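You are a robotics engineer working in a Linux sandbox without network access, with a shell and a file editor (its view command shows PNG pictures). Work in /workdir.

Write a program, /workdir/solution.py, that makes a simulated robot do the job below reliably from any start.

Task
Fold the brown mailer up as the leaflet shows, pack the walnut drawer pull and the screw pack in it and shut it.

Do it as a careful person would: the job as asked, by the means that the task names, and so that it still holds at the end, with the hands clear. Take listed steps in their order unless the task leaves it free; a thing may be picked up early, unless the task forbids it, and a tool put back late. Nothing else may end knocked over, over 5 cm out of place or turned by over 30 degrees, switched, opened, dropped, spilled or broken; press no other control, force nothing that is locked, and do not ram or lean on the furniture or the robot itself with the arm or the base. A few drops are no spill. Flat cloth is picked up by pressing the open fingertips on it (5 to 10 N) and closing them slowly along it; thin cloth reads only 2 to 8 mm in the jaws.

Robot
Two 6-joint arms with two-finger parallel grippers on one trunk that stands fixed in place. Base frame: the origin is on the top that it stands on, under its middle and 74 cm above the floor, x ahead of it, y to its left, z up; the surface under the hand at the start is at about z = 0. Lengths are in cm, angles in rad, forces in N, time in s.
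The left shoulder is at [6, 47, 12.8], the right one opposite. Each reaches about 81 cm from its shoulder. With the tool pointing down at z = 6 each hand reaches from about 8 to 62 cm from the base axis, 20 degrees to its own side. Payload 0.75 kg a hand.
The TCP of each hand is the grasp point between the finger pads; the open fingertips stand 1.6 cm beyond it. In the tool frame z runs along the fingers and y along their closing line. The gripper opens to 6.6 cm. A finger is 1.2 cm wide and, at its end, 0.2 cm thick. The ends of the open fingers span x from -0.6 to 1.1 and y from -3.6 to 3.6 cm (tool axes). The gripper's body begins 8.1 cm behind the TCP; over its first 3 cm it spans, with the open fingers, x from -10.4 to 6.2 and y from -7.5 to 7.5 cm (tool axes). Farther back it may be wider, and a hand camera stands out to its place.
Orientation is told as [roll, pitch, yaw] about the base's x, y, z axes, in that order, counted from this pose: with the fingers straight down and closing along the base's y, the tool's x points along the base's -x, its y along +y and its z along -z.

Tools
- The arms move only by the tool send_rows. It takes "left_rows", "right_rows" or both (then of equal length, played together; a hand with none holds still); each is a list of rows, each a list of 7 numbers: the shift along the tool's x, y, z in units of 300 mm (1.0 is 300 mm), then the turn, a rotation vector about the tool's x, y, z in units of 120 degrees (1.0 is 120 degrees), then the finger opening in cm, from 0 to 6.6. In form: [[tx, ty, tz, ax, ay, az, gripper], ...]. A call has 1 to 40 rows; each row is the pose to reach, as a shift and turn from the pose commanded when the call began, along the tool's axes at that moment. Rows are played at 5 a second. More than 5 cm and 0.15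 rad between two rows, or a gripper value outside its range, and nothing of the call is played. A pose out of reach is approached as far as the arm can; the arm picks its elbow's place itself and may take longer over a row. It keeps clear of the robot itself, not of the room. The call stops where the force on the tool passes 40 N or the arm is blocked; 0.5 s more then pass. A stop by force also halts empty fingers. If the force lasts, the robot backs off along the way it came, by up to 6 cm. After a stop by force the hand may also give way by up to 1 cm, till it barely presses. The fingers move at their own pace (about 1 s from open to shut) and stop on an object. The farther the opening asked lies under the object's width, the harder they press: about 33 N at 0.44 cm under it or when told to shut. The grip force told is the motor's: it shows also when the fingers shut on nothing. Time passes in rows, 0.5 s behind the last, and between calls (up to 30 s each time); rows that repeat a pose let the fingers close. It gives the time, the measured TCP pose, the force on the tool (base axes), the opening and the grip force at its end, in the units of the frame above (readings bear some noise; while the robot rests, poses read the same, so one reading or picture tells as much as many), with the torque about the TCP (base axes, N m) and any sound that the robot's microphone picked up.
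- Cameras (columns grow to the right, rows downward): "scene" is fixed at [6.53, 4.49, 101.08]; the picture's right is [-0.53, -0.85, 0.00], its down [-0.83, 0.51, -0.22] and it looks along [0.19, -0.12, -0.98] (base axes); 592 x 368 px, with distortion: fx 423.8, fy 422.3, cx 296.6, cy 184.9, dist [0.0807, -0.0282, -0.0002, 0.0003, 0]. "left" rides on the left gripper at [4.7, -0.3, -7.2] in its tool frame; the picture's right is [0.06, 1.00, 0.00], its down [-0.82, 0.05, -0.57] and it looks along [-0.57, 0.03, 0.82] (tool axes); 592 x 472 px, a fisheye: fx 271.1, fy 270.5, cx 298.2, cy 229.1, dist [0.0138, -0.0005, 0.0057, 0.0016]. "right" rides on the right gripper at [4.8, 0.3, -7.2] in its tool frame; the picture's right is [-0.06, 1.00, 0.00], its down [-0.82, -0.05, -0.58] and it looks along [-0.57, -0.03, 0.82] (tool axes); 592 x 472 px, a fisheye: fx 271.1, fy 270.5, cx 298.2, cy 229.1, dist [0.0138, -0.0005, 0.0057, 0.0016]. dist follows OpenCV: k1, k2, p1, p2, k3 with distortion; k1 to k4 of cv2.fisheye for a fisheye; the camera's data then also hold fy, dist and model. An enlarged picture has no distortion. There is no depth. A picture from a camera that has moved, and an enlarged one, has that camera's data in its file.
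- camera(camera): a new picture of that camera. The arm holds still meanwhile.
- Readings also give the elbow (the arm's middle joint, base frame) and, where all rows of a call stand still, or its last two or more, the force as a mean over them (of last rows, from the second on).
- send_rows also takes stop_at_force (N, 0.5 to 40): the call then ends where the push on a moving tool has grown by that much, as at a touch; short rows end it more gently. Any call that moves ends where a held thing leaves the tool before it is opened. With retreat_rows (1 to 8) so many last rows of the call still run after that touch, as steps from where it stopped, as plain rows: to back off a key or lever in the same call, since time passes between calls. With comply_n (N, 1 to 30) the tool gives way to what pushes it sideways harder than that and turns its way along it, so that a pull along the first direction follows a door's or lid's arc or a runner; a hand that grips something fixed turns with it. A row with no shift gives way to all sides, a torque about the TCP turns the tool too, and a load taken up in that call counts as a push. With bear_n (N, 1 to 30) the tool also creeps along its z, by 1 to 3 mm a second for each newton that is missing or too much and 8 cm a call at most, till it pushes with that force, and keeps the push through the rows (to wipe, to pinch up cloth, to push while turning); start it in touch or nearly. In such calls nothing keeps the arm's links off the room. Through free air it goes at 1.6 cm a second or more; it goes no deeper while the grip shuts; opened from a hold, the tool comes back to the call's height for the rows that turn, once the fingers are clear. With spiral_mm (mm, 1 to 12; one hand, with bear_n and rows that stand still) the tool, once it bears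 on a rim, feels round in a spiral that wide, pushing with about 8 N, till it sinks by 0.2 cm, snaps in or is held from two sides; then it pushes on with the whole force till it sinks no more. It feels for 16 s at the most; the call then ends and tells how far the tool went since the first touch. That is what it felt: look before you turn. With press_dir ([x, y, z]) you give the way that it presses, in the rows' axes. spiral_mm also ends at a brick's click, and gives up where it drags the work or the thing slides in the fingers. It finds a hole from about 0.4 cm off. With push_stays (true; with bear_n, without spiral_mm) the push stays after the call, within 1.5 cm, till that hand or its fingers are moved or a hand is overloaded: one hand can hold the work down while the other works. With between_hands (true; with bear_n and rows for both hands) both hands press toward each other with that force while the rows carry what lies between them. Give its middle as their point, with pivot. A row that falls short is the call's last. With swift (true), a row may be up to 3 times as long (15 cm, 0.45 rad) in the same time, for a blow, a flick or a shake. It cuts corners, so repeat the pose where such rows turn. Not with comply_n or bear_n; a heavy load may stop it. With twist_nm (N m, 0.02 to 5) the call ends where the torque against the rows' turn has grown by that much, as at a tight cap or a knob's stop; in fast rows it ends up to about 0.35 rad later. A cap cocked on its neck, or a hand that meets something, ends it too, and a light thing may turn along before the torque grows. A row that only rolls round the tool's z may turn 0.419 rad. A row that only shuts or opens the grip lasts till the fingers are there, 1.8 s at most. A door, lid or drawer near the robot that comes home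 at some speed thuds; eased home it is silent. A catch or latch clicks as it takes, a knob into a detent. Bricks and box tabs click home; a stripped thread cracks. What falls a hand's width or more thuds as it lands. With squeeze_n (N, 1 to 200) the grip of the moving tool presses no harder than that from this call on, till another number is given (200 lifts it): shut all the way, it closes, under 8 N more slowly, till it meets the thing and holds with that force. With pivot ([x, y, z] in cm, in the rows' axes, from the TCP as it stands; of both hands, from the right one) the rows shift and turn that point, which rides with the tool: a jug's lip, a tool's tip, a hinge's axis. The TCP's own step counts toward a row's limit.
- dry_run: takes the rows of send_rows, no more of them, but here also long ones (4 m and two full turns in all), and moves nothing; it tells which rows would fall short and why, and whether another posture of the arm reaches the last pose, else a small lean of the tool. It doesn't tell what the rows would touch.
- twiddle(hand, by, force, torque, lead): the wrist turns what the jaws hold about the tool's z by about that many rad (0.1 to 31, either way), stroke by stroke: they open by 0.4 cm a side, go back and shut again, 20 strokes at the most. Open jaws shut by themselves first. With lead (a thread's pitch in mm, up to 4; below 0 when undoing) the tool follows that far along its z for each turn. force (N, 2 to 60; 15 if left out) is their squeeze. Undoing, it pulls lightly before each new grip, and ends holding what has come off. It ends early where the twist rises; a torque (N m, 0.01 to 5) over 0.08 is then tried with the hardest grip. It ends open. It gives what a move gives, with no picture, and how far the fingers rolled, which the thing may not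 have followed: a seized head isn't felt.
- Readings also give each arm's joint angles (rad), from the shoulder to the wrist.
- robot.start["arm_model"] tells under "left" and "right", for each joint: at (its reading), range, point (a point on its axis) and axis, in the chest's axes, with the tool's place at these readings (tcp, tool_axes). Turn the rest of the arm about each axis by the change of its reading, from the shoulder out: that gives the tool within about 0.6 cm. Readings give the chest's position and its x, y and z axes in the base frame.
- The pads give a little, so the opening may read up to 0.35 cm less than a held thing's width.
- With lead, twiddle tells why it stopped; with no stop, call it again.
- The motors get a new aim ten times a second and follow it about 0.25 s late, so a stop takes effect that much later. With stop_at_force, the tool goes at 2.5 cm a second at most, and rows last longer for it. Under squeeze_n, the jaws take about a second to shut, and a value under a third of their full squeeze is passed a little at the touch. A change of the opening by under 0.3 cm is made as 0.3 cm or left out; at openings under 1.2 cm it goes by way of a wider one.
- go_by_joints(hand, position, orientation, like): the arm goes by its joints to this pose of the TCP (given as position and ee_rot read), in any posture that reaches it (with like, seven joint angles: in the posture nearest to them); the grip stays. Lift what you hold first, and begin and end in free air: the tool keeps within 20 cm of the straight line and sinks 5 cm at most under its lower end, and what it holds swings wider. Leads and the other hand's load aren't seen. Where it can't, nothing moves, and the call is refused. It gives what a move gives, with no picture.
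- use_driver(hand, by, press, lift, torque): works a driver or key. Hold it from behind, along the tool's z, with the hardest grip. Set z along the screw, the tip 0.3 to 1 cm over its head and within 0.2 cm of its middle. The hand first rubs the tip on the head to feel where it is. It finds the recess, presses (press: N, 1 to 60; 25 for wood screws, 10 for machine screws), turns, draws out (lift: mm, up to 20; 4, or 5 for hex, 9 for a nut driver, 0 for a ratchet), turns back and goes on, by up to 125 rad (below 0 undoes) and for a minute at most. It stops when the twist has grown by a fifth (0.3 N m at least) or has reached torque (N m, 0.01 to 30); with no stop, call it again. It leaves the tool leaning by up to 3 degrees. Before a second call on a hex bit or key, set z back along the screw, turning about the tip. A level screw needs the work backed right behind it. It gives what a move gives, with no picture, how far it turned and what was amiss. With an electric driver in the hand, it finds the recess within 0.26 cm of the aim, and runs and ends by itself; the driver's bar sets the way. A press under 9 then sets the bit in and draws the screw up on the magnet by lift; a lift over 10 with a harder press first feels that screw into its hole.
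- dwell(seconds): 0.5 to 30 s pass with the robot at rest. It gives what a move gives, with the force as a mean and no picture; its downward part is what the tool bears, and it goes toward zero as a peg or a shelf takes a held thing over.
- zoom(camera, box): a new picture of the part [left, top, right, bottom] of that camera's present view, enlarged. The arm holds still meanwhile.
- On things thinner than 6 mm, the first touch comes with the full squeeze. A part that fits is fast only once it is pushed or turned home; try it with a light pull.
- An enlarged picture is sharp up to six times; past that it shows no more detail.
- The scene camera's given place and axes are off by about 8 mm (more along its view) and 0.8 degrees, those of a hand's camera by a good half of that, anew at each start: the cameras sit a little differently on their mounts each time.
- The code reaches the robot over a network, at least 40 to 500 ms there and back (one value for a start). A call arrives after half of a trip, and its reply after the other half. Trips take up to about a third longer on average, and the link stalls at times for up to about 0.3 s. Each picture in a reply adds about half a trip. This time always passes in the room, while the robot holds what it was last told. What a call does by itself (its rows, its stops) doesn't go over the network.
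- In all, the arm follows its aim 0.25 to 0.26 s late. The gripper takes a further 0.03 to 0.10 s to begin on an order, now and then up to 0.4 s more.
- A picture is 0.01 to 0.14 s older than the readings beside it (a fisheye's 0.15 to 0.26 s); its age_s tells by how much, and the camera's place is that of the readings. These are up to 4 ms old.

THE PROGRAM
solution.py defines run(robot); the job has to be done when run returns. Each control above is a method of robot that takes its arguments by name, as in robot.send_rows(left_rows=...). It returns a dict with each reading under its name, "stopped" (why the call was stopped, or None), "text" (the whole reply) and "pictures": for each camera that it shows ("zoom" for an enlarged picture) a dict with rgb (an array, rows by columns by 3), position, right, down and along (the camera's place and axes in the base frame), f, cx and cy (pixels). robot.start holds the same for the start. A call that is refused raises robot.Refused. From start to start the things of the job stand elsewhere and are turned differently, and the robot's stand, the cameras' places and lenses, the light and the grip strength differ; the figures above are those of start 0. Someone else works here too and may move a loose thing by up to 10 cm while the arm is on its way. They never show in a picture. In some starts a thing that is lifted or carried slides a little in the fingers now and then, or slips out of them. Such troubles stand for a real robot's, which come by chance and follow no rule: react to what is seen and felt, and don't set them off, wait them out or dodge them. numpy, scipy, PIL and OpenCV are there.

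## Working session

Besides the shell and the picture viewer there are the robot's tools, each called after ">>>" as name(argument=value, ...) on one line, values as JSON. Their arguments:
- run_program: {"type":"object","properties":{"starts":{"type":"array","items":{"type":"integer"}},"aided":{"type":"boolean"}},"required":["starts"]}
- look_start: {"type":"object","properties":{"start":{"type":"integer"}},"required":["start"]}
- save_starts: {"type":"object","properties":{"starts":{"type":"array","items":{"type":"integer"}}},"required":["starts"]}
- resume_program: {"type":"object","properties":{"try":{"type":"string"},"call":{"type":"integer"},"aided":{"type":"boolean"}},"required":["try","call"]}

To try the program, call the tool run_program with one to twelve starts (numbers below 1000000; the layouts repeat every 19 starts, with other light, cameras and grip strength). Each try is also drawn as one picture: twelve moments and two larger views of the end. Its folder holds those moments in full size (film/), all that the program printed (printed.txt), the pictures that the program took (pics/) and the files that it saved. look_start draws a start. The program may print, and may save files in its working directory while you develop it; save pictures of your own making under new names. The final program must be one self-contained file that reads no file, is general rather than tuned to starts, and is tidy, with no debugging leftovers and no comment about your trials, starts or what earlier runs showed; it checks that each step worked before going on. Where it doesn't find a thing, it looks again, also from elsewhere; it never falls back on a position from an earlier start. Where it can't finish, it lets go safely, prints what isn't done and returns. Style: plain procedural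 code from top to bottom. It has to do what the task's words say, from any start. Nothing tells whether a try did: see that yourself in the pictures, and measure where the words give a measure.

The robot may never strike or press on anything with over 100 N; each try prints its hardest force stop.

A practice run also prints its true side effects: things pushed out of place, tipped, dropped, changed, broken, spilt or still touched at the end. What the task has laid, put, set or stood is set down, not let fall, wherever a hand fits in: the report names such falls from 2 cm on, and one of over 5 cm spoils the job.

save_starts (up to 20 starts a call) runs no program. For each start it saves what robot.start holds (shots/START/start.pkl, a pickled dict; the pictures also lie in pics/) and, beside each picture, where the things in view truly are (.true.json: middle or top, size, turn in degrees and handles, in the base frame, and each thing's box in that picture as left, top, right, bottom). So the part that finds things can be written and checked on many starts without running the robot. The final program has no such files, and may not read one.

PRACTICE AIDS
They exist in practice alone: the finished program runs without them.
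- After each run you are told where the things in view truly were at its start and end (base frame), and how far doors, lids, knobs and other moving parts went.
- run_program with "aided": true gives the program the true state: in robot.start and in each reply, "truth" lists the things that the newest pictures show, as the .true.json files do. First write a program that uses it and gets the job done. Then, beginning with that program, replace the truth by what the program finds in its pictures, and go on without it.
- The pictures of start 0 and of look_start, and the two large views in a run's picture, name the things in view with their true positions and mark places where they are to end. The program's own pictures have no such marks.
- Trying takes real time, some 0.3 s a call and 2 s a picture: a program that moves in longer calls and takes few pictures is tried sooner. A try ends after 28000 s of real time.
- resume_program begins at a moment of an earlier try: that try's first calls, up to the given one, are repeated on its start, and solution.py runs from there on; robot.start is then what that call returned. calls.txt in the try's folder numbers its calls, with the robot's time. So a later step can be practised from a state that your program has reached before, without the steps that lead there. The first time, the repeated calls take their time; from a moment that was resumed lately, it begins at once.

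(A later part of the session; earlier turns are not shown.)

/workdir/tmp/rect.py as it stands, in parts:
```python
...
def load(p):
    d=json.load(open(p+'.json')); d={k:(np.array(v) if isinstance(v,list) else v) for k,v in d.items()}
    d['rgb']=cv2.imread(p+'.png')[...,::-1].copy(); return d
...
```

```bash
cd /workdir; cat src/d_fold.py
```

```text
# ---------------------------------------------------------------- folding

WORK_PLACE = np.array([18.0, 0.0, -np.pi / 2])


def slide_box(goal):
    """Press on the card with both hands and carry it toward a place, by a limited turn."""
    start = np.array([BOX["x"], BOX["y"], BOX["yaw"]])
    change = np.r_[goal[:2] - start[:2], np.clip(wrap(goal[2] - start[2]), -0.9, 0.9)]
    spots = {h: box_axes().T @ rot_z(-change[2] / 2) @ [0, -s * 8.5, 0] + [0, 2, 0] for h, s in SIDE.items()}

    begin_at = {h: at(*spots[h]) for h in HANDS}

    def both(height, force=0, **how):
        point = {}
        for hand, s in SIDE.items():
            tip = at(*spots[hand])
            ahead = (tip - begin_at[hand]) / max(np.linalg.norm(tip - begin_at[hand]), 0.5)
            point |= to(hand, tip + height * UP, pointing([0, s * 0.45, -1], [0, -s, 0]), 0,
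                        push=force * (0.55 * ahead - UP), **how)
        return point

    path = [both(6, speed=18, wrist=1), both(0.5, speed=6), both(0.5, 6)]
    for t in np.linspace(0, 1, 5)[1:]:
        BOX.update(zip(("x", "y", "yaw"), start + t * change))
        path.append(both(0.5, 6, speed=5))
    return move(*path, both(0.5, 6, wait=1), both(0.5, 4), both(0.5, 2), both(0.5), both(0.9, speed=1), both(5))


def hold(hand, u, v, rise, swing, grip=6.0):
    """Way points that pin the card to the table with both fingertips."""
    R = reaching(hand, rise, swing, 90)
    return [to(hand, at(u, v, 3), R, grip, speed=15, wrist=1), to(hand, at(u, v, CARD + 0.5 * np.cos(np.radians(rise))), speed=5), to(hand, push=-20 * UP)]


def lift_off(hand, height=3.0):
    tip = tip_pose(hand, ARM[hand]["q"])[0]
    return [to(hand), to(hand, tip + 0.6 * UP, speed=2), to(hand, tip + height * UP)]


def fingertip(hand, finger):
    tip, R = where(hand)
    return tip + finger * opening(hand) / 2 * R[:, 1]


def pry(hand, name, along, length, R, force):
    """Push the lower fingertip against a flat panel's edge and lift it, so that it stays off the table.

    A fingertip that is pushed along the table digs in, so it feels for the table first and skims just over it.
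    """
    f = finger_toward(R, -UP)
    inward = on(name, along, 0, 0, 0) - on(name, along, 1, 0, 0)
    length += 0.5 * abs(inward @ R[:, 0])
    edge = on(name, along, length, 0, 0)

    def near(depth, height, **how):
        return to(hand, edge + depth * inward + height * UP, R, OPEN, f, **how)

    def lifted(angle, out, force, speed=3):
        return to(hand, on(name, along, length + out, 0, angle) + shift, finger=f, speed=speed,
                  push=force * (on(name, along, 0, 0, angle) - on(name, along, 1, 0, angle)))

    move(near(-1.5, 2.5, speed=18, wrist=-1), near(-1.5, 0.5, speed=5), near(-1.5, -0.2, speed=1.5))
    edge[2] = fingertip(hand, f)[2] + 0.03
    move(near(-1.5, 0.15, speed=1), near(-0.6, 0.06, speed=1.5))
    miss = fingertip(hand, f) - (edge - 0.6 * inward + 0.06 * UP)
    for depth in np.arange(0.1, 1.1, 0.16):
        move(near(depth - miss @ inward, -miss[2], speed=1.5))
        shift = fingertip(hand, f) - edge
        if depth - shift @ inward > 0.1 and np.dot(JOB["reading"][hand + "_ft_force"], inward) < -7:
            break
    say('pry: table', round(edge[2], 2), 'miss', box_axes().T @ miss, 'depth', round(depth, 2), box_axes().T @ shift, JOB['reading'][hand + '_ft_force'])
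    shift += edge - on(name, along, length, 0, 0)
    move(lifted(5, -0.15, force, 1), *[lifted(angle, -0.1, force) for angle in (12, 19, 26, 33, 40)])
    status('up')
    move(lifted(40, 0.2, 0), lifted(30, 1.5, 0))


def touch(hand, name, along, out, angle, R, finger, gap=0.0, **how):
    """The way point at which a fingertip lies on a panel's outer face, with its crease at that angle."""
    inward = on(name, along, out, 1, angle) - on(name, along, out, 0, angle)
    gap += CARD / 2 + 0.5 * abs(inward @ R[:, 0]) + 0.22 * max(finger * inward @ R[:, 1], 0)
    return to(hand, on(name, along, out, -gap, angle), R, finger=finger, **how)


def keyed(hand, angle, keys):
    """Tool axes between keys of (crease angle, rise, swing, roll)."""
    keys = np.array(keys, float)
    return reaching(hand, *[np.interp(angle, keys[:, 0], column) for column in keys.T[1:]])


def hold_floor(hand, u, v, rise, swing):
    """Way points that pin the floor with one fingertip, the front wall standing between the fingers."""
    R = reaching(hand, rise, swing, 94)
    f = finger_toward(R, way(0, 1, 0))
    return [to(hand, at(u, v, 8), R, OPEN, f, speed=15, wrist=1), to(hand, at(u, v, 1.2), finger=f),
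            to(hand, at(u, v, 0.5), finger=f, speed=2), to(hand, push=-16 * UP)]


def fold_ear(hand, end):
    """Sweep an ear inward with one finger, then pinch it against its wall so that it stays square.

    The sweep is low, so that it does not tip the wall in and jam the ear on the card under it.
    """
    name, s = f"{hand} {end} ear", 1 if end == "back" else -1

    def finger_at(out, inside, height, rise, swing=0, grip=3.3, **how):
        R = reaching(hand, rise, -s * swing, 90)
        return to(hand, on(name, s * (5.15 + height), out, inside, 0), R, grip, finger_toward(R, way(0, -s, 0)), **how)

    move(finger_at(6, -2.5, 3, 36, 22, speed=18, wrist=-1), finger_at(3.9, -1.2, 1.3, 36, 22)); status('ready')
    move(finger_at(2.9, 2, 1.3, 36, 10, speed=5)); status('p1')
    move(finger_at(0.5, 2.7, 1.4, 36, speed=5)); status('p2')
    move(finger_at(-2, 2.7, 2.4, 30, speed=5)); status('p3')
    move(finger_at(-2, 0.7, 2.4, 30, grip=0.9, speed=4, wait=10)); status('p4'); snap(name, hand)
    move(finger_at(-2, 2.7, 2.4, 30, speed=4, wait=2), finger_at(7, 2.7, 2.4, 30))
    BOX[name] = 90


def get_under(hand, pivot, angle, R, wrist, start, end):
    """The other hand lifts the front wall, so that the card tips back about the line v = pivot;
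    this hand slides its lower fingertip under it, from start to end, and the card is let down on it."""
    lifter, s, low = OTHER[hand], SIDE[hand], finger_toward(R, -UP)
    wall_top, upright = on("front wall", -3.2 * s, 3.8), reaching(lifter, 75, 0, 90)

    def tipped(angle):
        tilt = turn(-np.radians(angle) * way(1, 0, 0))
        return to(lifter, at(0, pivot, 0) + tilt @ (wall_top - at(0, pivot, 0)), tilt @ upright, speed=4)

    move(to(hand, at(*start, 3), R, OPEN, low, speed=18, wrist=wrist), to(lifter, wall_top + 4 * UP, upright, 3, speed=18, wrist=1))
    move(to(lifter, wall_top), to(lifter, grip=0, wait=2)); status('pinch')
    move(tipped(angle / 2), tipped(angle) | to(hand, at(*start, 0.85), finger=low)); status('tipped'); snap('tipped', hand)
    move(to(hand, at(*end, 0.85), finger=low, speed=5)); status('in')
    move(tipped(angle / 2), tipped(1.5), to(lifter, grip=OPEN), to(lifter, wall_top + 4 * UP)); status('let down')


def raise_side(hand):
    """Raise a side wall, roll it over the ears and pinch it till its tab clicks into the floor."""
    s = SIDE[hand]
    outer, top, inner = (f"{hand} {name}" for name in ("outer wall", "wall top", "inner wall"))
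    R = reaching(hand, 35)
    low = finger_toward(R, -UP)
    get_under(hand, 5.3, 13, R, -1, (19 * s, -8), (19 * s, -3)); sync()
    move(*hold_floor(OTHER[hand], -4.8 * s, -2.5, 67, -45)); sync()

    def lifting(angle, out=9.5, **how):
        return touch(hand, outer, -2, out, angle, reaching(hand, 35 - angle / 8), low, **how)

    move(*[lifting(a) for a in (15, 30, 45, 60)]); status('60')
    move(*[lifting(a) for a in (75, 90)], lifting(100, wait=20)); status('100')
    move(*[lifting(a) for a in (80, 60, 40)], lifting(35, 14))
    BOX[outer] = 52; sync('down'); mark('raised')


def roll_over(hand):
    s, heard = SIDE[hand], JOB["heard"]
    outer, top, inner = (f"{hand} {name}" for name in ("outer wall", "wall top", "inner wall"))

    def pushing(angle, back=0.0, **how):
        return to(hand, on(outer, -2, 11, 0, angle) + way(s * (0.4 + back), 0, -1.8), reaching(hand, 64), 0, **how)

    move(pushing(52, 3, speed=18, wrist=1), pushing(52)); status('again')
    move(*[pushing(a, speed=5) for a in (65, 78, 90)]); status('90')
    BOX[outer] = 90

    def rolling(out, rise, behind):
        tip, R = on(inner, -2, out, -0.2), reaching(hand, rise)
        grip = (at(s * behind, 0, 0) - tip) @ way(s, 0, 0) / np.sin(np.radians(rise))
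        return to(hand, tip, R, grip, finger_toward(R, way(-s, 0, 0)), speed=3)

    for BOX[top], BOX[inner], *how in ((15, 10, 3.2, 64, 9.7), (40, 12, 2.8, 64, 9.7), (65, 12, 2.3, 64, 9.7), (90, 12, 2, 66, 9.6),
                                       (100, 25, 2.2, 72, 9.5), (95, 50, 2.5, 78, 9.5), (80, 82, 2.3, 80, 9.5)):
        move(rolling(*how)); status(f'roll {BOX[top]} {BOX[inner]}')
    for rise in (68, 92, 66, 99):
        if JOB["heard"] == heard:
            move(to(hand, at(9 * s, -2, 3.25 if rise < 80 else 3.1), reaching(hand, rise), 0, wait=2)); status(f'tilt {rise}')
    move(to(hand, R=reaching(hand, 86), grip=3, wait=2), *lift_off(hand, 7))
    BOX[top] = BOX[inner] = 90


def tilted(R, angle):
    """Tool axes leaned toward the mailer's front by that many degrees."""
    return turn(np.radians(angle) * way(1, 0, 0)) @ R


def crease_lid(hand):
    """Take the tuck flap and fold it, leaning the lid back out of the way of the packing."""
    s = SIDE[hand]

    def flap_at(lid, flap, out=2.6, **how):
        BOX.update({"lid": lid, "tuck flap": flap})
        return to(hand, on("tuck flap", 5 * s, out), tilted(reaching(hand, 57, 0, 90), BOX["back wall"] - 90 + lid + flap), **how)

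    move(flap_at(0, 0, 7, grip=5, speed=18, wrist=1), flap_at(0, 0), flap_at(0, 0, grip=0, wait=2)); status('flap'); snap('flap', hand)
    move(flap_at(-15, 25), flap_at(-30, 50), flap_at(-40, 78), flap_at(-48, 110, wait=15)); status('bent'); snap('bent', hand)
    move(flap_at(-36, 80), flap_at(-24, 52), flap_at(-24, 52, grip=4, wait=2), flap_at(-24, 52, 7)); status('off')


def fold_wing(hand):
    """Take a lid wing and fold it, then pinch it against the lid so that it stays square."""
    name = hand + " lid wing"

    def wing_at(lid, wing, out=2.7, **how):
        BOX.update({"lid": lid, name: wing})
        return to(hand, on(name, 16.5, out), tilted(reaching(hand, 50 - wing / 20, wing, 90), lid), **how)

    def finger_at(lid, out, inside, grip=4.2, **how):
        BOX["lid"] = lid
        R = tilted(reaching(hand, 28, 0, 90), lid)
        return to(hand, on(name, 16.1, out, inside, 0), R, grip, finger_toward(R, way(0, -1, 0)), **how)

    lid, wing = BOX["lid"], BOX[name]
    move(wing_at(lid, wing, 7.5, grip=5, speed=18, wrist=1), wing_at(lid, wing), wing_at(lid, wing, grip=0, wait=2)); status('wing'); snap('wing', hand)
    move(wing_at(-29, 26), wing_at(-35, 52), wing_at(-42, 78), wing_at(-48, 105, wait=10)); check(name, 105)
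    move(wing_at(-36, 78), wing_at(-25, 52), wing_at(-25, 52, grip=3, wait=2), wing_at(-25, 52, 7)); check(name, 52, 15)
    move(finger_at(-25, 6.5, 2.6)); status('p1'); snap('p1', hand)
    move(finger_at(-25, 0.3, 2.6, speed=5)); check(name, 90)
    move(finger_at(-27, -2, 2.5, speed=5)); check(name, 128)
    move(finger_at(-32, -2, 0.7, grip=0.9, speed=4), finger_at(-48, -2, 0.7, grip=0.9, speed=4, wait=50)); check(name, 164); snap(name, hand)
    move(finger_at(-28, -2, 2.8, speed=4, wait=2), finger_at(-27, 7, 2.8))
    BOX[name] = 97
```

```bash
cd /workdir; cat src/e_pack.py; echo ------; cat dev/e_front.py; echo -----; cat dev/e_back.py; echo -----; cat dev/e_ear.py; echo ----; cat dev/e.py
```

```text
# ---------------------------------------------------------------- the goods

GOODS = {"screw pack": (6.2, 3.6, 2.2), "walnut drawer pull": (11.6, 2.2, 2.6)}


def from_above(heading):
    """Tool axes straight down, with the camera toward that heading."""
    return pointing(-UP, [np.cos(heading), np.sin(heading), 0])


def pick_up(hand, name, place, heading):
    """Take a thing by its sides and lift it. False if the fingers came up empty."""
    _, width, height = GOODS[name]
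    tip, R = np.r_[place, height - 1.5], from_above(heading)
    move(to(hand, tip + 5 * UP, R, OPEN, speed=18, wrist=1), to(hand, tip, speed=6, wait=1),
         to(hand, grip=width + 0.3), to(hand, grip=0, wait=2), to(hand, tip + 6 * UP))
    return abs(opening(hand) - width) < 0.6


def set_down(hand, name, place, heading):
    _, width, height = GOODS[name]
    tip = np.r_[place, height - 1.45]
    move(to(hand, tip + 6 * UP, from_above(heading), speed=14), to(hand, tip + UP), to(hand, tip, speed=2.5),
         to(hand, grip=width + 1.5, wait=2), to(hand, tip + 5 * UP))


def stow(hand, name, u, v, lean):
    """Set a thing down in the mailer. The hand leans to the front to keep clear of the lid."""
    _, width, height = GOODS[name]
    R = tilted(reaching(hand, 90, 0, 90), lean)
    tip = at(u, v, CARD + 0.05 + width / 2 * np.sin(np.radians(lean))) - (height - 1.5) * R[:, 2]
    above, beside = at(u, -0.5, 8), at(u + 14 * SIDE[hand], -1, 10)
    aslant = tilted(reaching(hand, 90, 0, 90), 12)
    move(to(hand, beside, aslant, speed=12), to(hand, above, speed=12)); status('above'); snap('above', hand)
    move(to(hand, tip + UP, R, speed=5), to(hand, tip, speed=2.5)); status('down'); snap('down', hand)
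    move(to(hand, grip=width + 0.6, wait=3)); status('open')
    move(to(hand, tip + 1.5 * UP, speed=4), to(hand, above, aslant, speed=5), to(hand, beside)); status('out')


def shut_lid(hand):
    """Lead the tuck flap in behind the front wall with one finger, then press the lid down with the other."""
    s, holder = SIDE[hand], OTHER[hand]
    rim = at(-9.3 * s, -0.8, 5.7)
    move(to(holder, rim + way(-2 * s, 0, 3), reaching(holder, 66, 0, 90), 6, speed=18, wrist=1), to(holder, rim + 0.5 * UP), to(holder, rim, speed=2),
         to(holder, push=-16 * UP)); status('rim')

    upright = reaching(hand, 62, 0, 90)

    def one_finger(name, out, lid, flap, lean, gap=0.0, **how):
        BOX.update({"lid": lid, "tuck flap": flap})
        R = tilted(upright, lean)
        return touch(hand, name, 4.6 * s, out, BOX[name], R, finger_toward(R, way(0, 1 if name == "lid" else -1, 0)), gap, grip=OPEN, **how)

    def both_fingers(lid, flap):
        BOX.update({"lid": lid, "tuck flap": flap})
        front, back = on("tuck flap", 4.6 * s, 2.5, -0.28), on("lid", 4.6 * s, 6.4, -0.32)
        lean = np.degrees(np.arcsin(unit(back - front)[2]))
        return to(hand, (front + back) / 2, tilted(upright, lean), np.linalg.norm(back - front), speed=3)

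    lid, flap = BOX["lid"], BOX["tuck flap"]
    move(one_finger("tuck flap", 3, lid, flap, -15, 2.5, speed=18, wrist=1), one_finger("tuck flap", 3, lid, flap, -15, speed=4)); status('touch'); snap('touch', hand)
    for k in ((5, 60), (24, 70)):
        move(one_finger("tuck flap", 2.8, *k, -20, speed=4)); check('lid', k[0], 14)
    for k in ((40, 90), (48, 103), (55, 113), (63, 113), (70, 107)):
        move(both_fingers(*k)); check('lid', k[0], 10)
    snap('entry', hand)
    move(one_finger("lid", 6.4, 71, 103, 22, wait=1)); status('over')
    for lid, lean in ((77, 17), (84, 12), (90, 10)):
        move(one_finger("lid", 6.4, lid, 90, lean, speed=2)); check('lid', lid, 10)
    move(to(hand, push=-8 * UP, wait=75)); status('pressed'); snap('pressed', hand)
    move(*lift_off(hand, 6), *lift_off(holder, 6)); status('off')


------
L,Rr='left','right'
def keyed(hand,a,keys):
    K=np.array(keys,float); return reaching(hand,*[np.interp(a,K[:,0],k) for k in K.T[1:]])
def overfold(B,W,top):
    gap=0
    for _ in range(1):
        n=on(W,0,0,1,top)-on(W,0,0,0,top)
        gap-= (B(top)[Rr]['tip']-fingertip(Rr,B(top)[Rr]['finger']))@n
        move(B(top,gap=gap)); status(f'gap {gap:.2f}')
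    for t in(5,10,30,30):
        linger(t); status(f'held {t}'); move(*[B(a) for a in(125,110,90,70)]); status('free'); move(*[B(a) for a in(90,110,125)],B(top,gap=gap))
def body(robot):
    W='front wall'; E='right front ear'
    move(to(Rr,at(20,-8,10),speed=15))
    for n,p,h,g,gh in(('screw pack',(35.3,-23.4),252,(39,-37),200),('walnut drawer pull',(22.1,-26.8),135,(32,-45),180)):
        say(pick_up(Rr,n,p,np.radians(h)),opening(Rr)); set_down(Rr,n,g,np.radians(gh)); status('parked')
    mark('parked')
    move(*hold(L,-5,-6.5,62,-15,5)); sync()
    keys=((22,35,12,180),(80,22,26,195),(155,38,40,195))
    R0=keyed(Rr,0,keys); f=finger_toward(R0,-UP)
    pry(Rr,E,-7.6,4.66,R0,40); sync('rest')
    if BOX[E]<5 and not MOCK: return
    move(*lift_off(L,2),*hold(L,-1,0.9,65,-20,6)); sync()
    move(to(Rr,at(14.6,-8.3,0.45),finger=f,speed=5),to(Rr,at(12.5,-8.5,0.5),finger=f,speed=4),to(Rr,at(10,-9.3,0.5),finger=f,speed=3),to(Rr,at(8.3,-9.3,0.5),finger=f,speed=3,push=way(-3,0,3))); status('under')
    def B(a,r=4.4,**k): return touch(Rr,W,np.interp(a,(50,90),(8.1,5)),r,a,keyed(Rr,a,keys),f,speed=4,**k)
    move(B(20),B(40),B(60)); check(W,60); move(B(80),B(100,wait=10)); check(W,100); move(B(80),B(60),B(35)); sync('down')
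    keys=((50,22,36,180),(90,22,32,195),(155,38,40,195)); R1=keyed(Rr,50,keys)
    def ear(a,out=3.5,**k): return to(Rr,on(E,-7.6,out,0.5,a),finger=f,**k)
    move(to(Rr,on(E,-9,6,-1,0),finger=f),ear(30,5.8),ear(25),ear(-10,speed=3,wait=3)); status('ear'); snap('ear',Rr)
    move(ear(15),ear(15,6),to(Rr,on(W,13,7,0),R1,finger=f)); sync('ear')
    move(*lift_off(L,2),*hold(L,-1,3.7,65,-20,4.6)); sync()
    move(B(BOX[W]-12,6.5),B(BOX[W]-12))
    for a in(60,75,90,112,138):
        move(B(a)); check(W,a)
        if a in(138,): snap(f'{a}',L)
    overfold(B,W,138)
    move(*[B(a) for a in(135,112,90,75)]); BOX[W]=90; sync('let go')
    move(to(Rr,tip_pose(Rr,ARM[Rr]['q'])[0]+way(2,0,5)),*lift_off(L,2)); mark('front')
    W='back wall'; E='right lid wing'
    move(*hold(L,-4,16.5,65,0,6)); sync()
    keys=((12,35,5,180),(80,28,-34,130),(150,46,-45,105)); R0=keyed(Rr,0,keys)
    pry(Rr,E,16.5,4.33,R0,40,wrist=1); sync('rest')
    if BOX[E]<5 and not MOCK: return
    move(to(Rr,at(13.5,16.3,0.45),finger=f,speed=5),to(Rr,at(11.5,16.1,0.5),finger=f,speed=4),to(Rr,at(9.1,16,0.5),finger=f,speed=3)); status('under')
    move(*lift_off(L,2),*hold(L,-17,-0.5,62,-25,6)); sync()
    def B(a,r=10.8,**k): return touch(Rr,W,np.interp(a,(50,90),(8.6,6)),r,a,keyed(Rr,a,keys),f,speed=6,**k)
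    for a in(10,25,40,55,72,90,105,120,138):
        move(B(a)); check(W,a)
        if a in(90,138): snap(f'{a}',L)
    overfold(B,W,138)
    move(*[B(a) for a in(135,120,105,90,75)]); BOX[W]=90; sync('let go')
    move(to(Rr,tip_pose(Rr,ARM[Rr]['q'])[0]+way(11,0,0)));  snap('end',L,'scene'); mark('back')
def run(robot): start_dev(robot,body,'/workdir/runs/016_start7/state_40.pkl')
-----
L,Rr='left','right'
def overfold(B,W,top):
    n=on(W,0,0,1,top)-on(W,0,0,0,top)
    gap= -(B(top)[Rr]['tip']-fingertip(Rr,B(top)[Rr]['finger']))@n
    move(B(top,gap=gap)); status(f'gap {gap:.2f}'); linger(15); status('held')
def body(robot):
    W='back wall'; E='right lid wing'
    move(*hold(L,-4,16.5,65,0,6)); sync()
    keys=((12,35,5,180),(80,28,-34,130),(150,46,-45,105)); R0=keyed(Rr,0,keys); f=finger_toward(R0,-UP)
    pry(Rr,E,16.5,4.33,R0,40,wrist=1); sync('rest')
    if BOX[E]<5 and not MOCK: return
    move(to(Rr,at(13.5,16.3,0.45),finger=f,speed=5),to(Rr,at(11.5,16.1,0.5),finger=f,speed=4),to(Rr,at(9.1,16,0.5),finger=f,speed=3)); status('under')
    move(*lift_off(L,2),*hold_floor(L,-3,-1,73)); sync()
    def B(a,r=10.8,**k): return touch(Rr,W,np.interp(a,(50,90),(8.6,6)),r,a,keyed(Rr,a,keys),f,speed=6,**k)
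    for a in(10,25,40,55,72,90):
        move(B(a)); check(W,a)
    snap('90',L); linger(4)
    move(*[B(a) for a in(72,55,35)]); BOX[W]=45; sync('down')
    move(*lift_off(L,7),*hold(L,-17,-0.5,62,-25,6)); sync()
    for a in(55,72,90,105,120,140):
        move(B(a)); check(W,a)
    overfold(B,W,140); snap('140',L)
    move(*[B(a) for a in(135,120,105,90,75)]); BOX[W]=86; sync('let go')
    move(to(Rr,tip_pose(Rr,ARM[Rr]['q'])[0]+way(11,0,0)));  snap('end',L,'scene'); mark('back')
    for h in(Rr,L):
        if h==L: move(*lift_off(L),*hold(Rr,17,-0.5,62,-25,6))
        for e in('front','back'):
            fold_ear(h,e); sync(e)
    mark('ears'); snap('end','scene')
def run(robot): start_dev(robot,body,'/workdir/runs/029_start7/state_86.pkl')
-----
L,Rr='left','right'
def keyed(hand,a,keys):
    K=np.array(keys,float); return reaching(hand,*[np.interp(a,K[:,0],k) for k in K.T[1:]])
def body(robot):
    W='front wall'; E='right front ear'
    move(to(Rr,at(20,-8,10),speed=15))
    move(*hold(L,-5,-6.5,62,-15,5)); sync()
    keys=((22,35,15,0),(90,30,25,0),(155,35,30,-30))
    R0=keyed(Rr,0,keys); f=finger_toward(R0,-UP)
    pry(Rr,E,-7.6,4.66,R0,40); sync('rest')
    if BOX[E]<5 and not MOCK: return
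    move(*lift_off(L,2),*hold(L,-3,-1,65,-20,6)); sync()
    move(to(Rr,at(14.6,-8.3,0.5),finger=f,speed=5),to(Rr,at(12.5,-8.5,0.5),finger=f,speed=4),to(Rr,at(10,-9.3,0.5),finger=f,speed=3)); status('under')
    for u in(9.3,8.6,7.9):
        move(to(Rr,at(u,-9.3,0.5),finger=f,speed=3,push=way(-2,0,2))); status(f'u{u}')
    snap('lift',Rr)
    def B(a,r=4.4): return touch(Rr,W,7.5,r,a,keyed(Rr,a,keys),f,speed=4)
    for a in(20,40,65,90,112,135,153):
        move(B(a)); BOX[W]=a; status(f'{a}')
        if a==65: move(B(45),B(25)); move(*lift_off(L,2),*hold(L,-3,3.8,65,-20,4.5)); sync(); move(B(45),B(65))
        if a in(65,153): snap(f'{a}',L)
    linger(12); status('held')
    move(*[B(a) for a in(135,112,90,70)]); BOX[W]=90; sync('let go')
    move(to(Rr,tip_pose(Rr,ARM[Rr]['q'])[0]+way(8,0,5))); snap('end',L,'scene'); mark('front')
def run(robot): start_dev(robot,body,'/workdir/runs/016_start7/state_40.pkl')
----
L,Rr='left','right'
def body(robot):
    shut_lid(Rr); snap('end',Rr,'scene'); linger(30); mark('end')
def run(robot): start_dev(robot,body,'/workdir/runs/042_start7/state_274.pkl')
```

```bash
cd /workdir; cat dev/harness.py; echo ------; cat dev/mock.py; echo -----; cat dev/off.py; echo -----; cat tmp/m.py; echo ----; cat dev/opt.py; echo; cat tmp/o.py
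```

```text
# ---------------- development harness
import pickle, json, time, sys, os, copy, traceback
np.set_printoptions(precision=2,suppress=True,linewidth=200)
class Spy:
    def __init__(s,robot,n=0): s.robot=robot; s.start=robot.start; s.Refused=robot.Refused; s.n=n; s.log=[]; s.truth=robot.start.get('truth',[]); s.tag=''
    def __getattr__(s,name):
        def f(**kw):
            r=getattr(s.robot,name)(**kw); s.n+=1
            if r.get('truth'): s.truth=r['truth']
            ex=[l for l in r['text'].split('\n') if not l.startswith(('left_','right_','chest','clock','left joints','right joints','taken','stops so far')) and 'of its own' not in l]
            if ex: say('  !',s.n,' / '.join(ex))
            e=dict(n=s.n,name=name,kw={k:v for k,v in kw.items() if 'rows' not in k},r={k:v for k,v in r.items() if k not in('pictures','text')},ARM=copy.deepcopy(ARM),BOX=copy.deepcopy(BOX),JOB={k:copy.deepcopy(v) for k,v in JOB.items() if k not in('robot','scene','first_views','reading')},reading={k:v for k,v in JOB['reading'].items() if k not in('pictures','text','truth','arm_model')},tag=s.tag)
            for k,p in (r.get('pictures') or {}).items():
                os.makedirs('p',exist_ok=True); fn=f"p/{s.n:03d}_{kw['camera']}_{s.tag}.png"; cv2.imwrite(fn,p['rgb'][...,::-1]); e['pic']=dict({a:b for a,b in p.items() if a!='rgb'},file=fn)
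            s.log.append(e)
            if r['stopped'] and STRICT and 'left the tool' not in r['stopped']: raise RuntimeError('stopped')
            return r
        return f
def say(*a):
    with open('notes.txt','a') as f: print(*a,file=f)
def truth(): return {t['name'].replace('brown mailer','').strip():t for t in JOB['robot'].truth}
def ang(n): return truth()[n]['now']
def local(p): return box_axes().T@(p-at(0,0,0))
SHOWN={}
def status(tag=''):
    if 'MARK' in tag: SHOWN.clear()
    T=truth(); m=T.get('')
    s=' '.join(f"{''.join(w[0] for w in n.split())}={t['now']:.{0 if abs(t['now'])>9.9 else 1}f}" for n,t in sorted(T.items()) if 'now' in t and abs(t['now']-SHOWN.get(n,0))>1.5 and not SHOWN.update({n:t['now']}))
    say(f"[{JOB['robot'].n} {JOB['reading']['clock']:.0f}s] {tag}:",s,(f"| {m['centre'][0]},{m['centre'][1]},{m['yaw']:.0f}"+(f" t{m['tilt']}" if m['tilt'] else '') if m else ''),'|',*[f"{h[0]}{np.round(10*box_axes().T@(where(h)[0]-tip_pose(h,ARM[h]['q'])[0])).astype(int)}"+(f"g{opening(h):.2f}" if abs(opening(h)-ARM[h]['grip'])>0.15 else '') for h in HANDS])
def mark(tag):
    n=JOB['robot'].n; status('MARK '+tag)
    pickle.dump((n,ARM,BOX,{k:v for k,v in JOB.items() if k!='robot'}),open(f'state_{n}.pkl','wb'))
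def snap(tag,*cams):
    JOB['robot'].tag=tag.replace(' ','_')
    for c in cams or ('scene',):
        if c=='scene': look_closely(np.array([at(u,v,w) for u in(-18,18) for v in(-10,14) for w in(0,10)]))
        else: look(c)
    JOB['robot'].tag=''
def start_dev(robot,body,resume=None):
    spy=Spy(robot)
    try:
        if resume:
            n,a,b,j=pickle.load(open(resume,'rb')); spy.n=n; ARM.update(a); BOX.update(b); JOB.update(j); JOB['robot']=spy
        body(spy)
    except Exception:
        say(traceback.format_exc())
    finally:
        pickle.dump(spy.log,open('log.pkl','wb'))
def true_box(T=None):
    T=T or truth(); st={n:T[n]['now'] if n in T else BOX.get(n,0) for n in PANELS if n!='floor'}
    m=T.get('')
    if m:
        yaw=np.radians(m['yaw']); st.update(x=m['centre'][0],y=m['centre'][1],yaw=yaw)
    return st
def sync(tag='sync'):
    BOX.update(true_box()); BOX['x']+=JOB.get('dx',0); BOX['y']+=JOB.get('dy',0); status(tag)
def linger(s): take_reading(JOB['robot'].dwell(seconds=s))
MOCK=False; STRICT=True

def check(name,a,tol=25):
    BOX[name]=a; status(f'{a}')
    if not MOCK and name in truth() and abs(ang(name)-a)>tol: snap('bad','left','right','scene'); raise Trouble('off')
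------
# kinematic stand-in for the robot: joint margins, clearances, drawings
exec(open('/workdir/dev/off.py').read())
from scipy.spatial import ConvexHull, cKDTree
def _box(x0,x1,y0,y1,z0,z1): return np.array([[x,y,z] for x in(x0,x1) for y in(y0,y1) for z in(z0,z1)],float)
def hand_parts(g):
    P=[]
    for f in(-1,1):
        P.append(np.array([[x,f*(g/2+y),z] for z,xs,ys in((1.6,(-.25,.75),(0,.22)),(-3,(-2.1,2.0),(.55,2.2)),(-5,(-3,2.5),(.8,2.5)),(-7.2,(-2,1.7),(.8,2.5))) for x in xs for y in ys]))
    return P+[_box(-2,1.7,-7.5,7.5,-10,-7.2),_box(1.7,6.2,-1.3,1.3,-9.5,-6.8),_box(-11,-3,-2.4,2.4,-14,-9.5),_box(-2.7,2.7,-3,3,-23,-10)]
def arm_parts(h,q,g):
    tcp,R,pts,ax=links(h,q); out=[p@R.T+tcp for p in hand_parts(g)]
    for a,b,y in((pts[2],pts[3],ax[4]),(pts[1],pts[2],ax[1])):
        x=unit(b-a); out.append(_box(-2,np.linalg.norm(b-a)+2,-3,3,-2.5,2.5)@np.array([x,y,np.cross(x,y)])+a)
    return out
def dense(p,step=0.8):
    H=ConvexHull(p); E={tuple(sorted((t[i],t[(i+1)%3]))) for t in H.simplices for i in range(3)}
    return np.concatenate([np.linspace(p[a],p[b],int(np.linalg.norm(p[a]-p[b])/step)+2) for a,b in E])
def panel_poly(n,st):
    R,t=panel_frame(n,st); return np.c_[np.array(PANELS[n][3],float),np.zeros(len(PANELS[n][3]))]@R.T+t
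_pp={}
def panel_pts(n,st):
    if n not in _pp:
        o=np.array(PANELS[n][3],np.float32); g=np.array([(u,v) for u in np.arange(o[:,0].min(),o[:,0].max(),.4) for v in np.arange(o[:,1].min(),o[:,1].max(),.4) if cv2.pointPolygonTest(o,(float(u),float(v)),False)>=0]+[p for a,b in zip(o,np.roll(o,1,0)) for p in np.linspace(a,b,int(np.linalg.norm(a-b)/.3)+2)])
        _pp[n]=np.c_[g,np.zeros(len(g))]
    R,t=panel_frame(n,st); return _pp[n]@R.T+t
PARTN=['fin-','fin+','rail','eye','d405','wrist','fore','upper']
def card_hits(h,q,g,st,margin=0.0):
    out=[]; P={n:panel_pts(n,st) for n in PANELS}
    for pn,p in zip(PARTN,arm_parts(h,q,g)):
        E=ConvexHull(p).equations
        for n in PANELS:
            d=(P[n]@E[:,:3].T+E[:,3]).max(1).min()-0.15
            if d<margin: out.append(f"{h[0]}.{pn}/{''.join(w[0] for w in n.split())}{d:.1f}")
    return out
def clear(st):
    o={}; D={}
    for h in HANDS:
        q,g=st[h]; P=arm_parts(h,q,g); D[h]=np.concatenate([dense(p,1.2) for p in P[:7]])
        o[h[0]+'q5']=abs(q[4]); o[h[0]+'lim']=min((q-JOINT_LOW).min(),(JOINT_HIGH-q).min())
        o[h[0]+'tab']=min(p[:,2].min() for p in P[2:]); o[h[0]+'pole']=np.hypot(D[h][:,0],D[h][:,1]).min()-2.2
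        o[h[0]+'leaf']=(44+0.6*np.minimum(D[h][:,2],26)-D[h][:,0]+np.maximum(D[h][:,2]-27,0)*3).min()
    o['hands']=cKDTree(D['left']).query(D['right'])[0].min(); return o
def draw(st,eye,size=(400,300),f=2600,mid=None):
    mid=at(0,0,6) if mid is None else mid; z=-unit(way(*eye)); x=unit(np.cross(z,UP+1e-3*way(0,1,0)))
    cam=dict(position=mid-300*z,axes=np.array([x,np.cross(z,x),z]),f=f,cx=size[0]/2,cy=size[1]/2)
    im=np.full((size[1],size[0],3),235,np.uint8); zb=np.full(im.shape[:2],1e9); X,Y=np.meshgrid(np.arange(size[0]),np.arange(size[1])); ray=rays(cam,np.stack([X,Y],-1))
    def face(p,n,col,edge=False):
        m=np.zeros(zb.shape,np.uint8); px=np.round(project(cam,p)*8).astype(np.int32); cv2.fillPoly(m,[px],1,shift=3)
        if edge: cv2.polylines(m,[px],True,2,shift=3)
        i=np.nonzero(m); dd=np.linalg.norm(p-cam['position'],axis=1); d=np.clip(((p[0]-cam['position'])@n)/(ray[i]@n+1e-9),dd.min()-.5,dd.max()); k=d<zb[i]; i=(i[0][k],i[1][k])
        zb[i]=d[k]; im[i]=np.array(col)*(0.55+0.45*abs(n@unit([.3,.5,.8])))*np.where(m[i]==2,.4,1)[:,None]
    for n in PANELS: face(panel_poly(n,st['box']),panel_frame(n,st['box'])[0][:,2],(110,170,220),True)
    parts=[(p,(200,120,90) if h=='left' else (110,160,110)) for h in HANDS for p in arm_parts(h,*st[h])]+[(_box(-2,2,-2,2,0,12),(90,90,90))]
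    for p,c in parts:
        H=ConvexHull(p)
        for t,e in zip(H.simplices,H.equations):
            if e[:3]@z<0.05: face(p[t],e[:3],c)
    return im
TR=[]; SHOTS=[]
def _state(): return dict({h:(ARM[h]['q'].copy(),ARM[h]['grip']) for h in HANDS},box=dict(BOX))
def _play(tracks,**k):
    for k in range(len(next(iter(tracks.values())))):
        for h,t in tracks.items(): ARM[h].update(q=t[k][0],grip=t[k][1],push=t[k][2])
        TR.append(_state())
    return True
def _status(tag=''):
    C=[clear(s) for s in TR[::2]+[_state()]]; m={k:min(c[k] for c in C) for k in C[0]}
    lim=dict(q5=.35,lim=.15,tab=1,pole=5,leaf=3,ands=4)
    print(f"{tag}: {len(TR)/5:.1f}s",*[np.round(ARM[h]['q'][3:],1) for h in HANDS],' '.join(f'{k}={v:.2f}' for k,v in m.items() if v<lim[k[1:]]),'|',*[x for h in HANDS for x in card_hits(h,*_state()[h],BOX,0.3) if not('fin' in x and '-' not in x[-4:])]); TR.clear()
def mock(x,y,yaw,**angles):
    G=globals(); G.update(play=_play,status=_status,mark=_status,say=print,where=lambda h:tip_pose(h,ARM[h]['q']),opening=lambda h:ARM[h]['grip'],snap=lambda tag,*c:SHOTS.append((tag,_state())),sync=lambda *a,**k:None,jump=lambda h,q:ARM[h].update(q=q),linger=lambda s:None)
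    for h in HANDS: ARM[h]=dict(offset=np.zeros(6),way=np.zeros(6),grip=6.6,push=np.zeros(3),q=joints_for(h,*rest_pose(h)),sure=True)
    BOX.clear(); BOX.update(x=x,y=y,yaw=np.radians(yaw),**{n:0 for n in PANELS}); BOX.update({k.replace('_',' '):v for k,v in angles.items()}); TR.clear(); SHOTS.clear(); JOB['heard']=0; JOB['reading']={'left_ft_force':[0,0,0],'right_ft_force':[0,0,0]}
def sheet(eyes=((0.3,-1,0.7),),cols=4,pick=None,**k):
    ims=[]
    for tag,st in SHOTS if pick is None else [SHOTS[i] for i in pick]:
        for e in eyes: ims.append(cv2.putText(draw(st,e,**k),tag,(3,14),0,.5,(0,0,200)))
    while len(ims)%cols: ims.append(ims[0]*0)
    cv2.imwrite('/workdir/tmp/a.png',np.vstack([np.hstack(ims[i:i+cols]) for i in range(0,len(ims),cols)]))
-----
# offline access to the program's functions
import glob,sys
sys.path.insert(0,'/workdir/tmp')
for _f in sorted(glob.glob('/workdir/src/*.py'))+['/workdir/dev/harness.py']: exec(compile(open(_f).read(),_f,'exec'))
from mont import montage
def restore(e):
    ARM.clear(); ARM.update(copy.deepcopy(e['ARM'])); BOX.clear(); BOX.update(copy.deepcopy(e['BOX'])); JOB.update(copy.deepcopy(e['JOB'])); JOB['reading']=e['r'] if 'left_position' in e['r'] else e['reading']
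def loadlog(d): return pickle.load(open(f'/workdir/runs/{d}/log.pkl','rb'))
def loadcam(d,e):
    restore(e); p=dict(e['pic']); p['rgb']=cv2.imread(f"/workdir/runs/{d}/{p['file']}")[...,::-1].copy(); return develop(e['kw']['camera'],p)
def etruth(e): return {t['name'].replace('brown mailer','').strip():t for t in e['r'].get('truth',[])}
-----
exec(open('/workdir/dev/mock.py').read()); exec(open('/workdir/dev/e.py').read())
import re
mock(18,0,-90); MOCK=True
_m=re.search(r"'(/workdir/runs/.*pkl)'",open('/workdir/dev/e.py').read())
if _m:
    _n,_a,_b,_j=pickle.load(open(_m.group(1),'rb')); ARM.update(_a); BOX.update(_b)
body(None); SHOTS and sheet()
----
# offline search for hand orientations with good margins
exec(open('/workdir/dev/mock.py').read())
from functools import lru_cache
def _planes(p):
    E=ConvexHull(p).equations; return np.unique(np.round(E,4),axis=0)
_F=_planes(hand_parts(0)[1]); _B=[_planes(p) for p in hand_parts(0)[2:]]
_BV=np.concatenate(hand_parts(0)[2:]); _BD=np.concatenate([dense(p,2.5) for p in hand_parts(0)[2:]]); _BD=np.unique(np.round(_BD,2),axis=0)
_FV=hand_parts(0)[1]
@lru_cache(2000)
def _cloud(key):
    st=dict(key); P=[panel_pts(n,st)[::2] for n in PANELS]
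    return np.concatenate(P).astype(np.float32),np.concatenate([[i]*len(p) for i,p in enumerate(P)])
PN=[''.join(w[0] for w in n.split()) for n in PANELS]
def body_dist(P): return np.min([(P@E[:,:3].T+E[:,3]).max(1) for E in _B],0)
def finger_dist(P,g):
    Q=P.copy(); Q[:,1]=np.abs(Q[:,1])-g/2; return (Q@_F[:,:3].T+_F[:,3]).max(1),np.linalg.norm(Q-TIP,axis=1)
def margins(h,q,g,st,other=None,soft=(),floor=1.2):
    tcp,R,pts,ax=links(h,q); m={}
    m['q5']=(abs(q[4])-0.3)/0.1; m['lim']=min((q-JOINT_LOW).min(),(JOINT_HIGH-q).min())/0.1
    D=_BD@R.T+tcp; F=np.concatenate([(_FV+[0,g/2,0])*[1,s,1] for s in(1,-1)]); FW=F@R.T+tcp
    m['tab']=D[:,2].min()-floor; m['ftab']=(FW[F[:,2]<1,2].min()-0.3)/0.3
    A=np.concatenate([D,FW]); fore=np.linspace(pts[2],pts[3],8)
    m['pole']=min(np.hypot(A[:,0],A[:,1]).min()-2.2,np.hypot(fore[:,0],fore[:,1]).min()-6)/2-2
    m['leaf']=(44+0.6*np.minimum(A[:,2],26)-A[:,0]+np.maximum(A[:,2]-27,0)*3).min()-2
    C,lab=_cloud(tuple(st.items())); P=((C-tcp)@R).astype(np.float32); k=(P[:,2]<2.5)&(np.abs(P[:,0]+2)<12)&(np.abs(P[:,1])<11); P=P[k]; lab=lab[k]
    if len(P):
        k=P[:,2]<-4
        if k.any(): d=body_dist(P[k]); m['body/'+PN[lab[k][d.argmin()]]]=(d.min()-0.9)/0.7
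        d,r=finger_dist(P,g); s=(d-0.15+0.25)/np.maximum(r,1)/0.1
        s=np.where(r<1.2,9,s)
        for n,b in dict(soft).items(): s[lab==list(PANELS).index(n)]+=b
        m['fin/'+PN[lab[s.argmin()]]]=s.min()
    if other is not None:
        t2,R2=links(OTHER[h],other[0])[:2]; P=(A-t2)@R2; P2=(_BD@R2.T+t2-tcp)@R
        m['hands']=(min(body_dist(P).min(),body_dist(P2).min(),finger_dist(P,other[1])[0].min()+1)-3)/1.5
    return m
def judge(h,poses,other=None,show=False,**kw):
    best=None
    tips=[p-f*g/2*R[:,1] for p,R,g,f,_ in poses]
    q=joints_for(h,tips[0],poses[0][1]); opts=[]
    for q0 in(q,np.r_[q[:3],wrap(q[3]+np.pi),-q[4],wrap(q[5]+np.pi)]):
        qs=[q0]
        for t,p in zip(tips[1:],poses[1:]):
            n=joints_for(h,t,p[1]); n=n if n[4]*q0[4]>0 else np.r_[n[:3],n[3]+np.pi,-n[4],n[5]+np.pi]
            qs.append(qs[-1]+wrap(n-qs[-1]))
        qs=np.array(qs); opts.append((min((qs-JOINT_LOW).min(),(JOINT_HIGH-qs).min(),0.4)+0.01*np.sign(q0[4]),qs))
    qs=max(opts,key=lambda o:o[0])[1]; V=[]
    for k,(q,p) in enumerate(zip(qs,poses)):
        m=margins(h,q,p[2],BOX|p[4],other[k] if isinstance(other,list) else other,**kw)
        if k: m['step']=(0.9-np.abs(q-qs[k-1]).max())/0.15
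        V+=list(m.values())
        if show: print('  ',np.round(q[3:],2),' '.join(f'{a}={b:.1f}' for a,b in m.items() if b<2))
    V=np.array(V); return V.min()-np.log(np.exp(-2*(V-V.min())).sum())/2
def search(h,make,low,high,n=25,pop=40,seed=0,x0=None,**kw):
    rng=np.random.default_rng(seed); low,high=np.array(low,float),np.array(high,float)
    X=rng.uniform(low,high,(pop*4,len(low)))
    if x0 is not None: X[0]=x0
    S=np.array([judge(h,make(*x),**kw) for x in X]); k=np.argsort(-S)[:pop]; X,S=X[k],S[k]
    for it in range(n):
        for i in range(pop):
            a,b=rng.choice(pop,2,False); e=np.argsort(-S)[rng.integers(5)]
            y=np.clip(X[i]+0.7*(X[e]-X[i])+0.6*(X[a]-X[b]),low,high); s=judge(h,make(*y),**kw)
            if s>S[i]: X[i],S[i]=y,s
    x=np.round(X[S.argmax()],1); print('best',x,round(S.max(),2)); judge(h,make(*x),show=True,**kw); return x
def show_poses(h,poses,other=None,tag=''):
    for p,R,g,f,a in poses:
        SHOTS.append((tag,{h:(joints_for(h,p-f*g/2*R[:,1],R),g),OTHER[h]:other or (ARM[OTHER[h]]['q'],6.6),'box':BOX|a}))

exec(open('/workdir/dev/opt.py').read())
A={n.replace(' ','_'):90 for n in PANELS if n!='floor'}
A.update(lid=-22,tuck_flap=54,left_lid_wing=0,right_lid_wing=0)
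mock(18,0,-90,**A)
L,Rr=HANDS; W='right lid wing'
def holder(u,v,e,s):
    R=reaching(L,e,s,94); return joints_for(L,at(u,v,.6)-finger_toward(R,way(0,1,0))*3.3*R[:,1],R),6.6
for hp in((-4.8,-2.5,67,-45),(-4.9,-1.4,88,-20)):
  for lo,hi in((-10,35),(35,85)):
    def mk(r0,dr,lid,s):
        P=[]
        for t in(0,.25,.5,.75,1):
            st={'lid':-22+(lid+22)*t,W:100*t}; BOX.update(st)
            P.append((on(W,10.45+s,2.7),tilted(reaching(Rr,r0+dr*t,100*t,90),st['lid']),0.35 if t else 4,0,st))
        return P
    search(Rr,mk,(lo,-12,-48,4.5),(hi,12,-15,7.3),n=8,pop=25,other=holder(*hp),soft={W:2})
```

```bash
cd /workdir; ls bak/src_aided_0300; grep -n -A22 "^def begin" bak/src_aided_0300/*.py | cut -d- -f3- | head -60; grep -n -A8 "^def rest_pose" bak/src_aided_0300/*.py; python3 - <<'E'
import pickle
s=pickle.load(open('/workdir/shots/7/start.pkl','rb'))
print(s.keys()); 
for k,p in s['pictures'].items(): print(k,{a:(b if a!='rgb' else b.shape) for a,b in p.items()})
for i in range(19):
    s=pickle.load(open(f'/workdir/shots/{i}/start.pkl','rb')); print(i,s['left_position'],s['right_position'])
E
cat shots/7/*scene*.true.json shots/7/pics/*scene*.true.json 2>/dev/null | head -c 2500
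```

```text
a_base.py
b_see.py
c_model.py
d_fold.py
e_pack.py
bak/src_aided_0300/b_see.py:246:def begin(robot):
    JOB.update(robot=robot, reading=robot.start, heard=0, scene_error=np.zeros(6))
    for hand in HANDS:
        ARM[hand] = dict(offset=np.zeros(6), mount=np.zeros(6), way=np.zeros(6), grip=6.6)
        adopt_pose(hand)
    JOB["scene"] = develop("scene", robot.start["pictures"]["scene"])
    JOB["first_views"] = [develop(hand, robot.start["pictures"][hand]) for hand in HANDS]
    move(to("left", *rest_pose("left"), speed=18) | to("right", *rest_pose("right"), speed=18))
    for hand in HANDS:
        tip, R = rest_pose(hand)
        jump(hand, joints_for(hand, tip + [-1, 0, 1], R))


bak/src_aided_0300/a_base.py:283:def rest_pose(hand):
bak/src_aided_0300/a_base.py-284-    s = SIDE[hand]
bak/src_aided_0300/a_base.py-285-    return np.array([31.0, -s * 40.0, 22.0]), pointing([0, 0, -1], [-1, -s * 0.6, 0])
bak/src_aided_0300/a_base.py-286-
bak/src_aided_0300/a_base.py-287-
dict_keys(['stopped', 'text', 'clock', 'left_position', 'left_ee_rot', 'left_ft_force', 'left_moment', 'left_gripper_width', 'left_gripper_force', 'left_joint angles', 'left_elbow', 'right_position', 'right_ee_rot', 'right_ft_force', 'right_moment', 'right_gripper_width', 'right_gripper_force', 'right_joint angles', 'right_elbow', 'chest position', 'chest axes', 'pictures', 'arm_model'])
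scene {'position': array([  3.12, -16.13,  99.46]), 'right': array([ 0.2593, -0.9658,  0.    ]), 'down': array([-0.9327, -0.2505, -0.2595]), 'along': array([ 0.2506,  0.0673, -0.9658]), 'f': 358.6, 'cx': 296.6, 'cy': 184.9, 'fy': 357.3, 'dist': array([ 0.0807, -0.0282, -0.0002,  0.0003,  0.    ]), 'model': 'radial', 'age_s': 0.075, 'rgb': (368, 592, 3)}
right {'position': array([ 35.41, -34.34,  33.29]), 'right': array([ 0.0552,  0.9985, -0.0084]), 'down': array([ 0.8251, -0.0408,  0.5635]), 'along': array([ 0.5623, -0.0381, -0.826 ]), 'f': 271.1, 'cx': 298.2, 'cy': 229.1, 'fy': 270.5, 'dist': array([ 0.0138, -0.0005,  0.0057,  0.0016]), 'model': 'fisheye', 'age_s': 0.221, 'rgb': (472, 592, 3)}
left {'position': array([30.54,  1.98, 27.57]), 'right': array([-0.055 ,  0.9984,  0.0145]), 'down': array([0.8229, 0.037 , 0.567 ]), 'along': array([ 0.5655,  0.0432, -0.8236]), 'f': 271.1, 'cx': 298.2, 'cy': 229.1, 'fy': 270.5, 'dist': array([ 0.0138, -0.0005,  0.0057,  0.0016]), 'model': 'fisheye', 'age_s': 0.215, 'rgb': (472, 592, 3)}
0 [34.93, 4.66, 20.43] [34.98, -22.76, 23.03]
1 [35.16, 2.77, 20.39] [29.42, -35.68, 30.06]
2 [35.02, 3.51, 20.38] [31.16, -27.83, 31.0]
3 [39.89, 41.6, 24.76] [39.56, -46.97, 20.37]
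4 [39.66, 47.11, 26.83] [40.74, -38.15, 27.37]
5 [34.76, 5.73, 20.35] [28.65, -20.67, 27.77]
6 [28.88, -1.11, 20.4] [32.64, -46.4, 33.38]
7 [35.17, 2.33, 20.37] [40.01, -34.6, 26.11]
8 [39.61, 47.07, 25.02] [34.8, -48.84, 25.55]
9 [39.56, 46.94, 22.79] [39.24, -42.25, 23.32]
10 [33.72, 10.24, 20.48] [28.39, -20.98, 28.32]
11 [28.79, -0.12, 20.36] [35.26, -41.78, 30.83]
12 [35.22, 2.25, 20.42] [32.43, -26.4, 28.84]
13 [32.8, 25.94, 27.5] [28.84, -1.05, 20.39]
14 [39.52, 47.01, 20.31] [31.22, -37.12, 29.63]
15 [33.82, 9.92, 20.49] [34.55, -23.38, 23.94]
16 [28.85, -1.22, 20.67] [33.75, -35.79, 30.5]
17 [28.78, -1.72, 19.5] [28.7, -30.48, 31.41]
18 [39.65, 46.98, 26.84] [37.51, -42.58, 27.46]
{"time_s": 0.0, "things": [{"name": "brown mailer", "centre": [22.4, 2.1, 0.2], "size": [18.6, 10.3, 0.3], "yaw": -79.0, "tilt": 0, "foot_top_z": [0.0, 0.3], "box": [217, 178, 287, 219]}, {"name": "walnut drawer pull", "centre": [21.8, -26.9, 1.3], "size": [11.6, 2.2, 2.6], "yaw": -45.0, "tilt": 0, "foot_top_z": [0.0, 2.6], "box": [332, 212, 373, 240]}, {"name": "brown mailer inside", "top": [22.8, 2.2, 0.3], "size": [14.2, 7.6], "yaw": -79.0}, {"name": "screw pack", "centre": [35.0, -23.5, 1.1], "size": [6.2, 3.6, 2.2], "yaw": -108.0, "tilt": 0, "foot_top_z": [0.0, 2.2], "box": [339, 168, 364, 190]}, {"name": "brown mailer lid", "centre": [37.6, 4.9, 0.2], "moves": "turns", "axis": [0.18, -0.98, 0.0], "pivot": [32.7, 4.0, 0.2], "now": -0.0, "shut_open": [90.0, 0.0], "box": [228, 129, 288, 165]}, {"name": "brown mailer back wall", "centre": [30.1, 3.5, 0.2], "moves": "turns", "axis": [0.18, -0.98, 0.0], "pivot": [27.5, 3.0, 0.2], "now": -0.0, "shut_open": [90.0, 0.0], "box": [223, 160, 288, 183]}, {"name": "brown mailer right lid wing", "centre": [39.5, -5.0, 0.2], "handles": [[40.9, -6.5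, 0.2]], "moves": "turns", "axis": [-0.98, -0.18, 0.0], "pivot": [38.9, -3.2, 0.2], "now": 0.0, "shut_open": [90.0, 0.0], "box": [285, 135, 302, 164]}, {"name": "brown mailer right back ear", "centre": [32.0, -7.5, 0.2], "handles": [[31.9, -9.3, 0.2]], "moves": "turns", "axis": [-0.98, -0.18, 0.0], "pivot": [31.8, -5.3, 0.2], "now": 0.0, "shut_open": [90.0, 0.0], "box": [286, 166, 303, 183]}, {"name": "brown mailer tuck flap", "centre": [44.7, 6.3, 0.2], "handles": [[46.2, 6.6, 0.2]], "moves": "turns", "axis": [0.18, -0.98, 0.0], "pivot": [42.5, 5.8, 0.2], "now": -0.0, "shut_open": [90.0, 0.0], "box": [235, 119, 286, 133]}, {"name": "brown mailer left lid wing", "centre": [35.8, 14.9, 0.2], "handles": [[36.5, 16.7, 0.2]], "moves": "turns", "axis": [0.98, 0.18, 0.0], "pivot": [35.9, 13.0, 0.2], "now": 0.0, "shut_open": [90.0, 0.0], "box": [216, 131, 232, 160]}, {"name": "brown mailer left back ear", "centre": [27.9, 14.5, 0.2], "handles": [[27.2, 16.1, 0.2]], "moves": "turns", "axis": [0.98, 0.18, 0.0], "pivot": [28.5, 12.4, 0.2], "now": 0.0, "shut_open": [90.0, 0.0], "box": [207, 161, 225, 177]}, {"name": "brown mailer right outer wall", "centre": [24.6, -9.7, 0.2], "moves": "turns", "axis": [-0.98, -0.18, 0.0], "pivot": [24.1, -7.1, 0.2], "now": -0.0, "shut_open": [90.0, 0.0], "box": [284, 183, 306, 220]}, {"name": "brown mailer right wall top", "centre": [25.2, -12.7, 0.
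```

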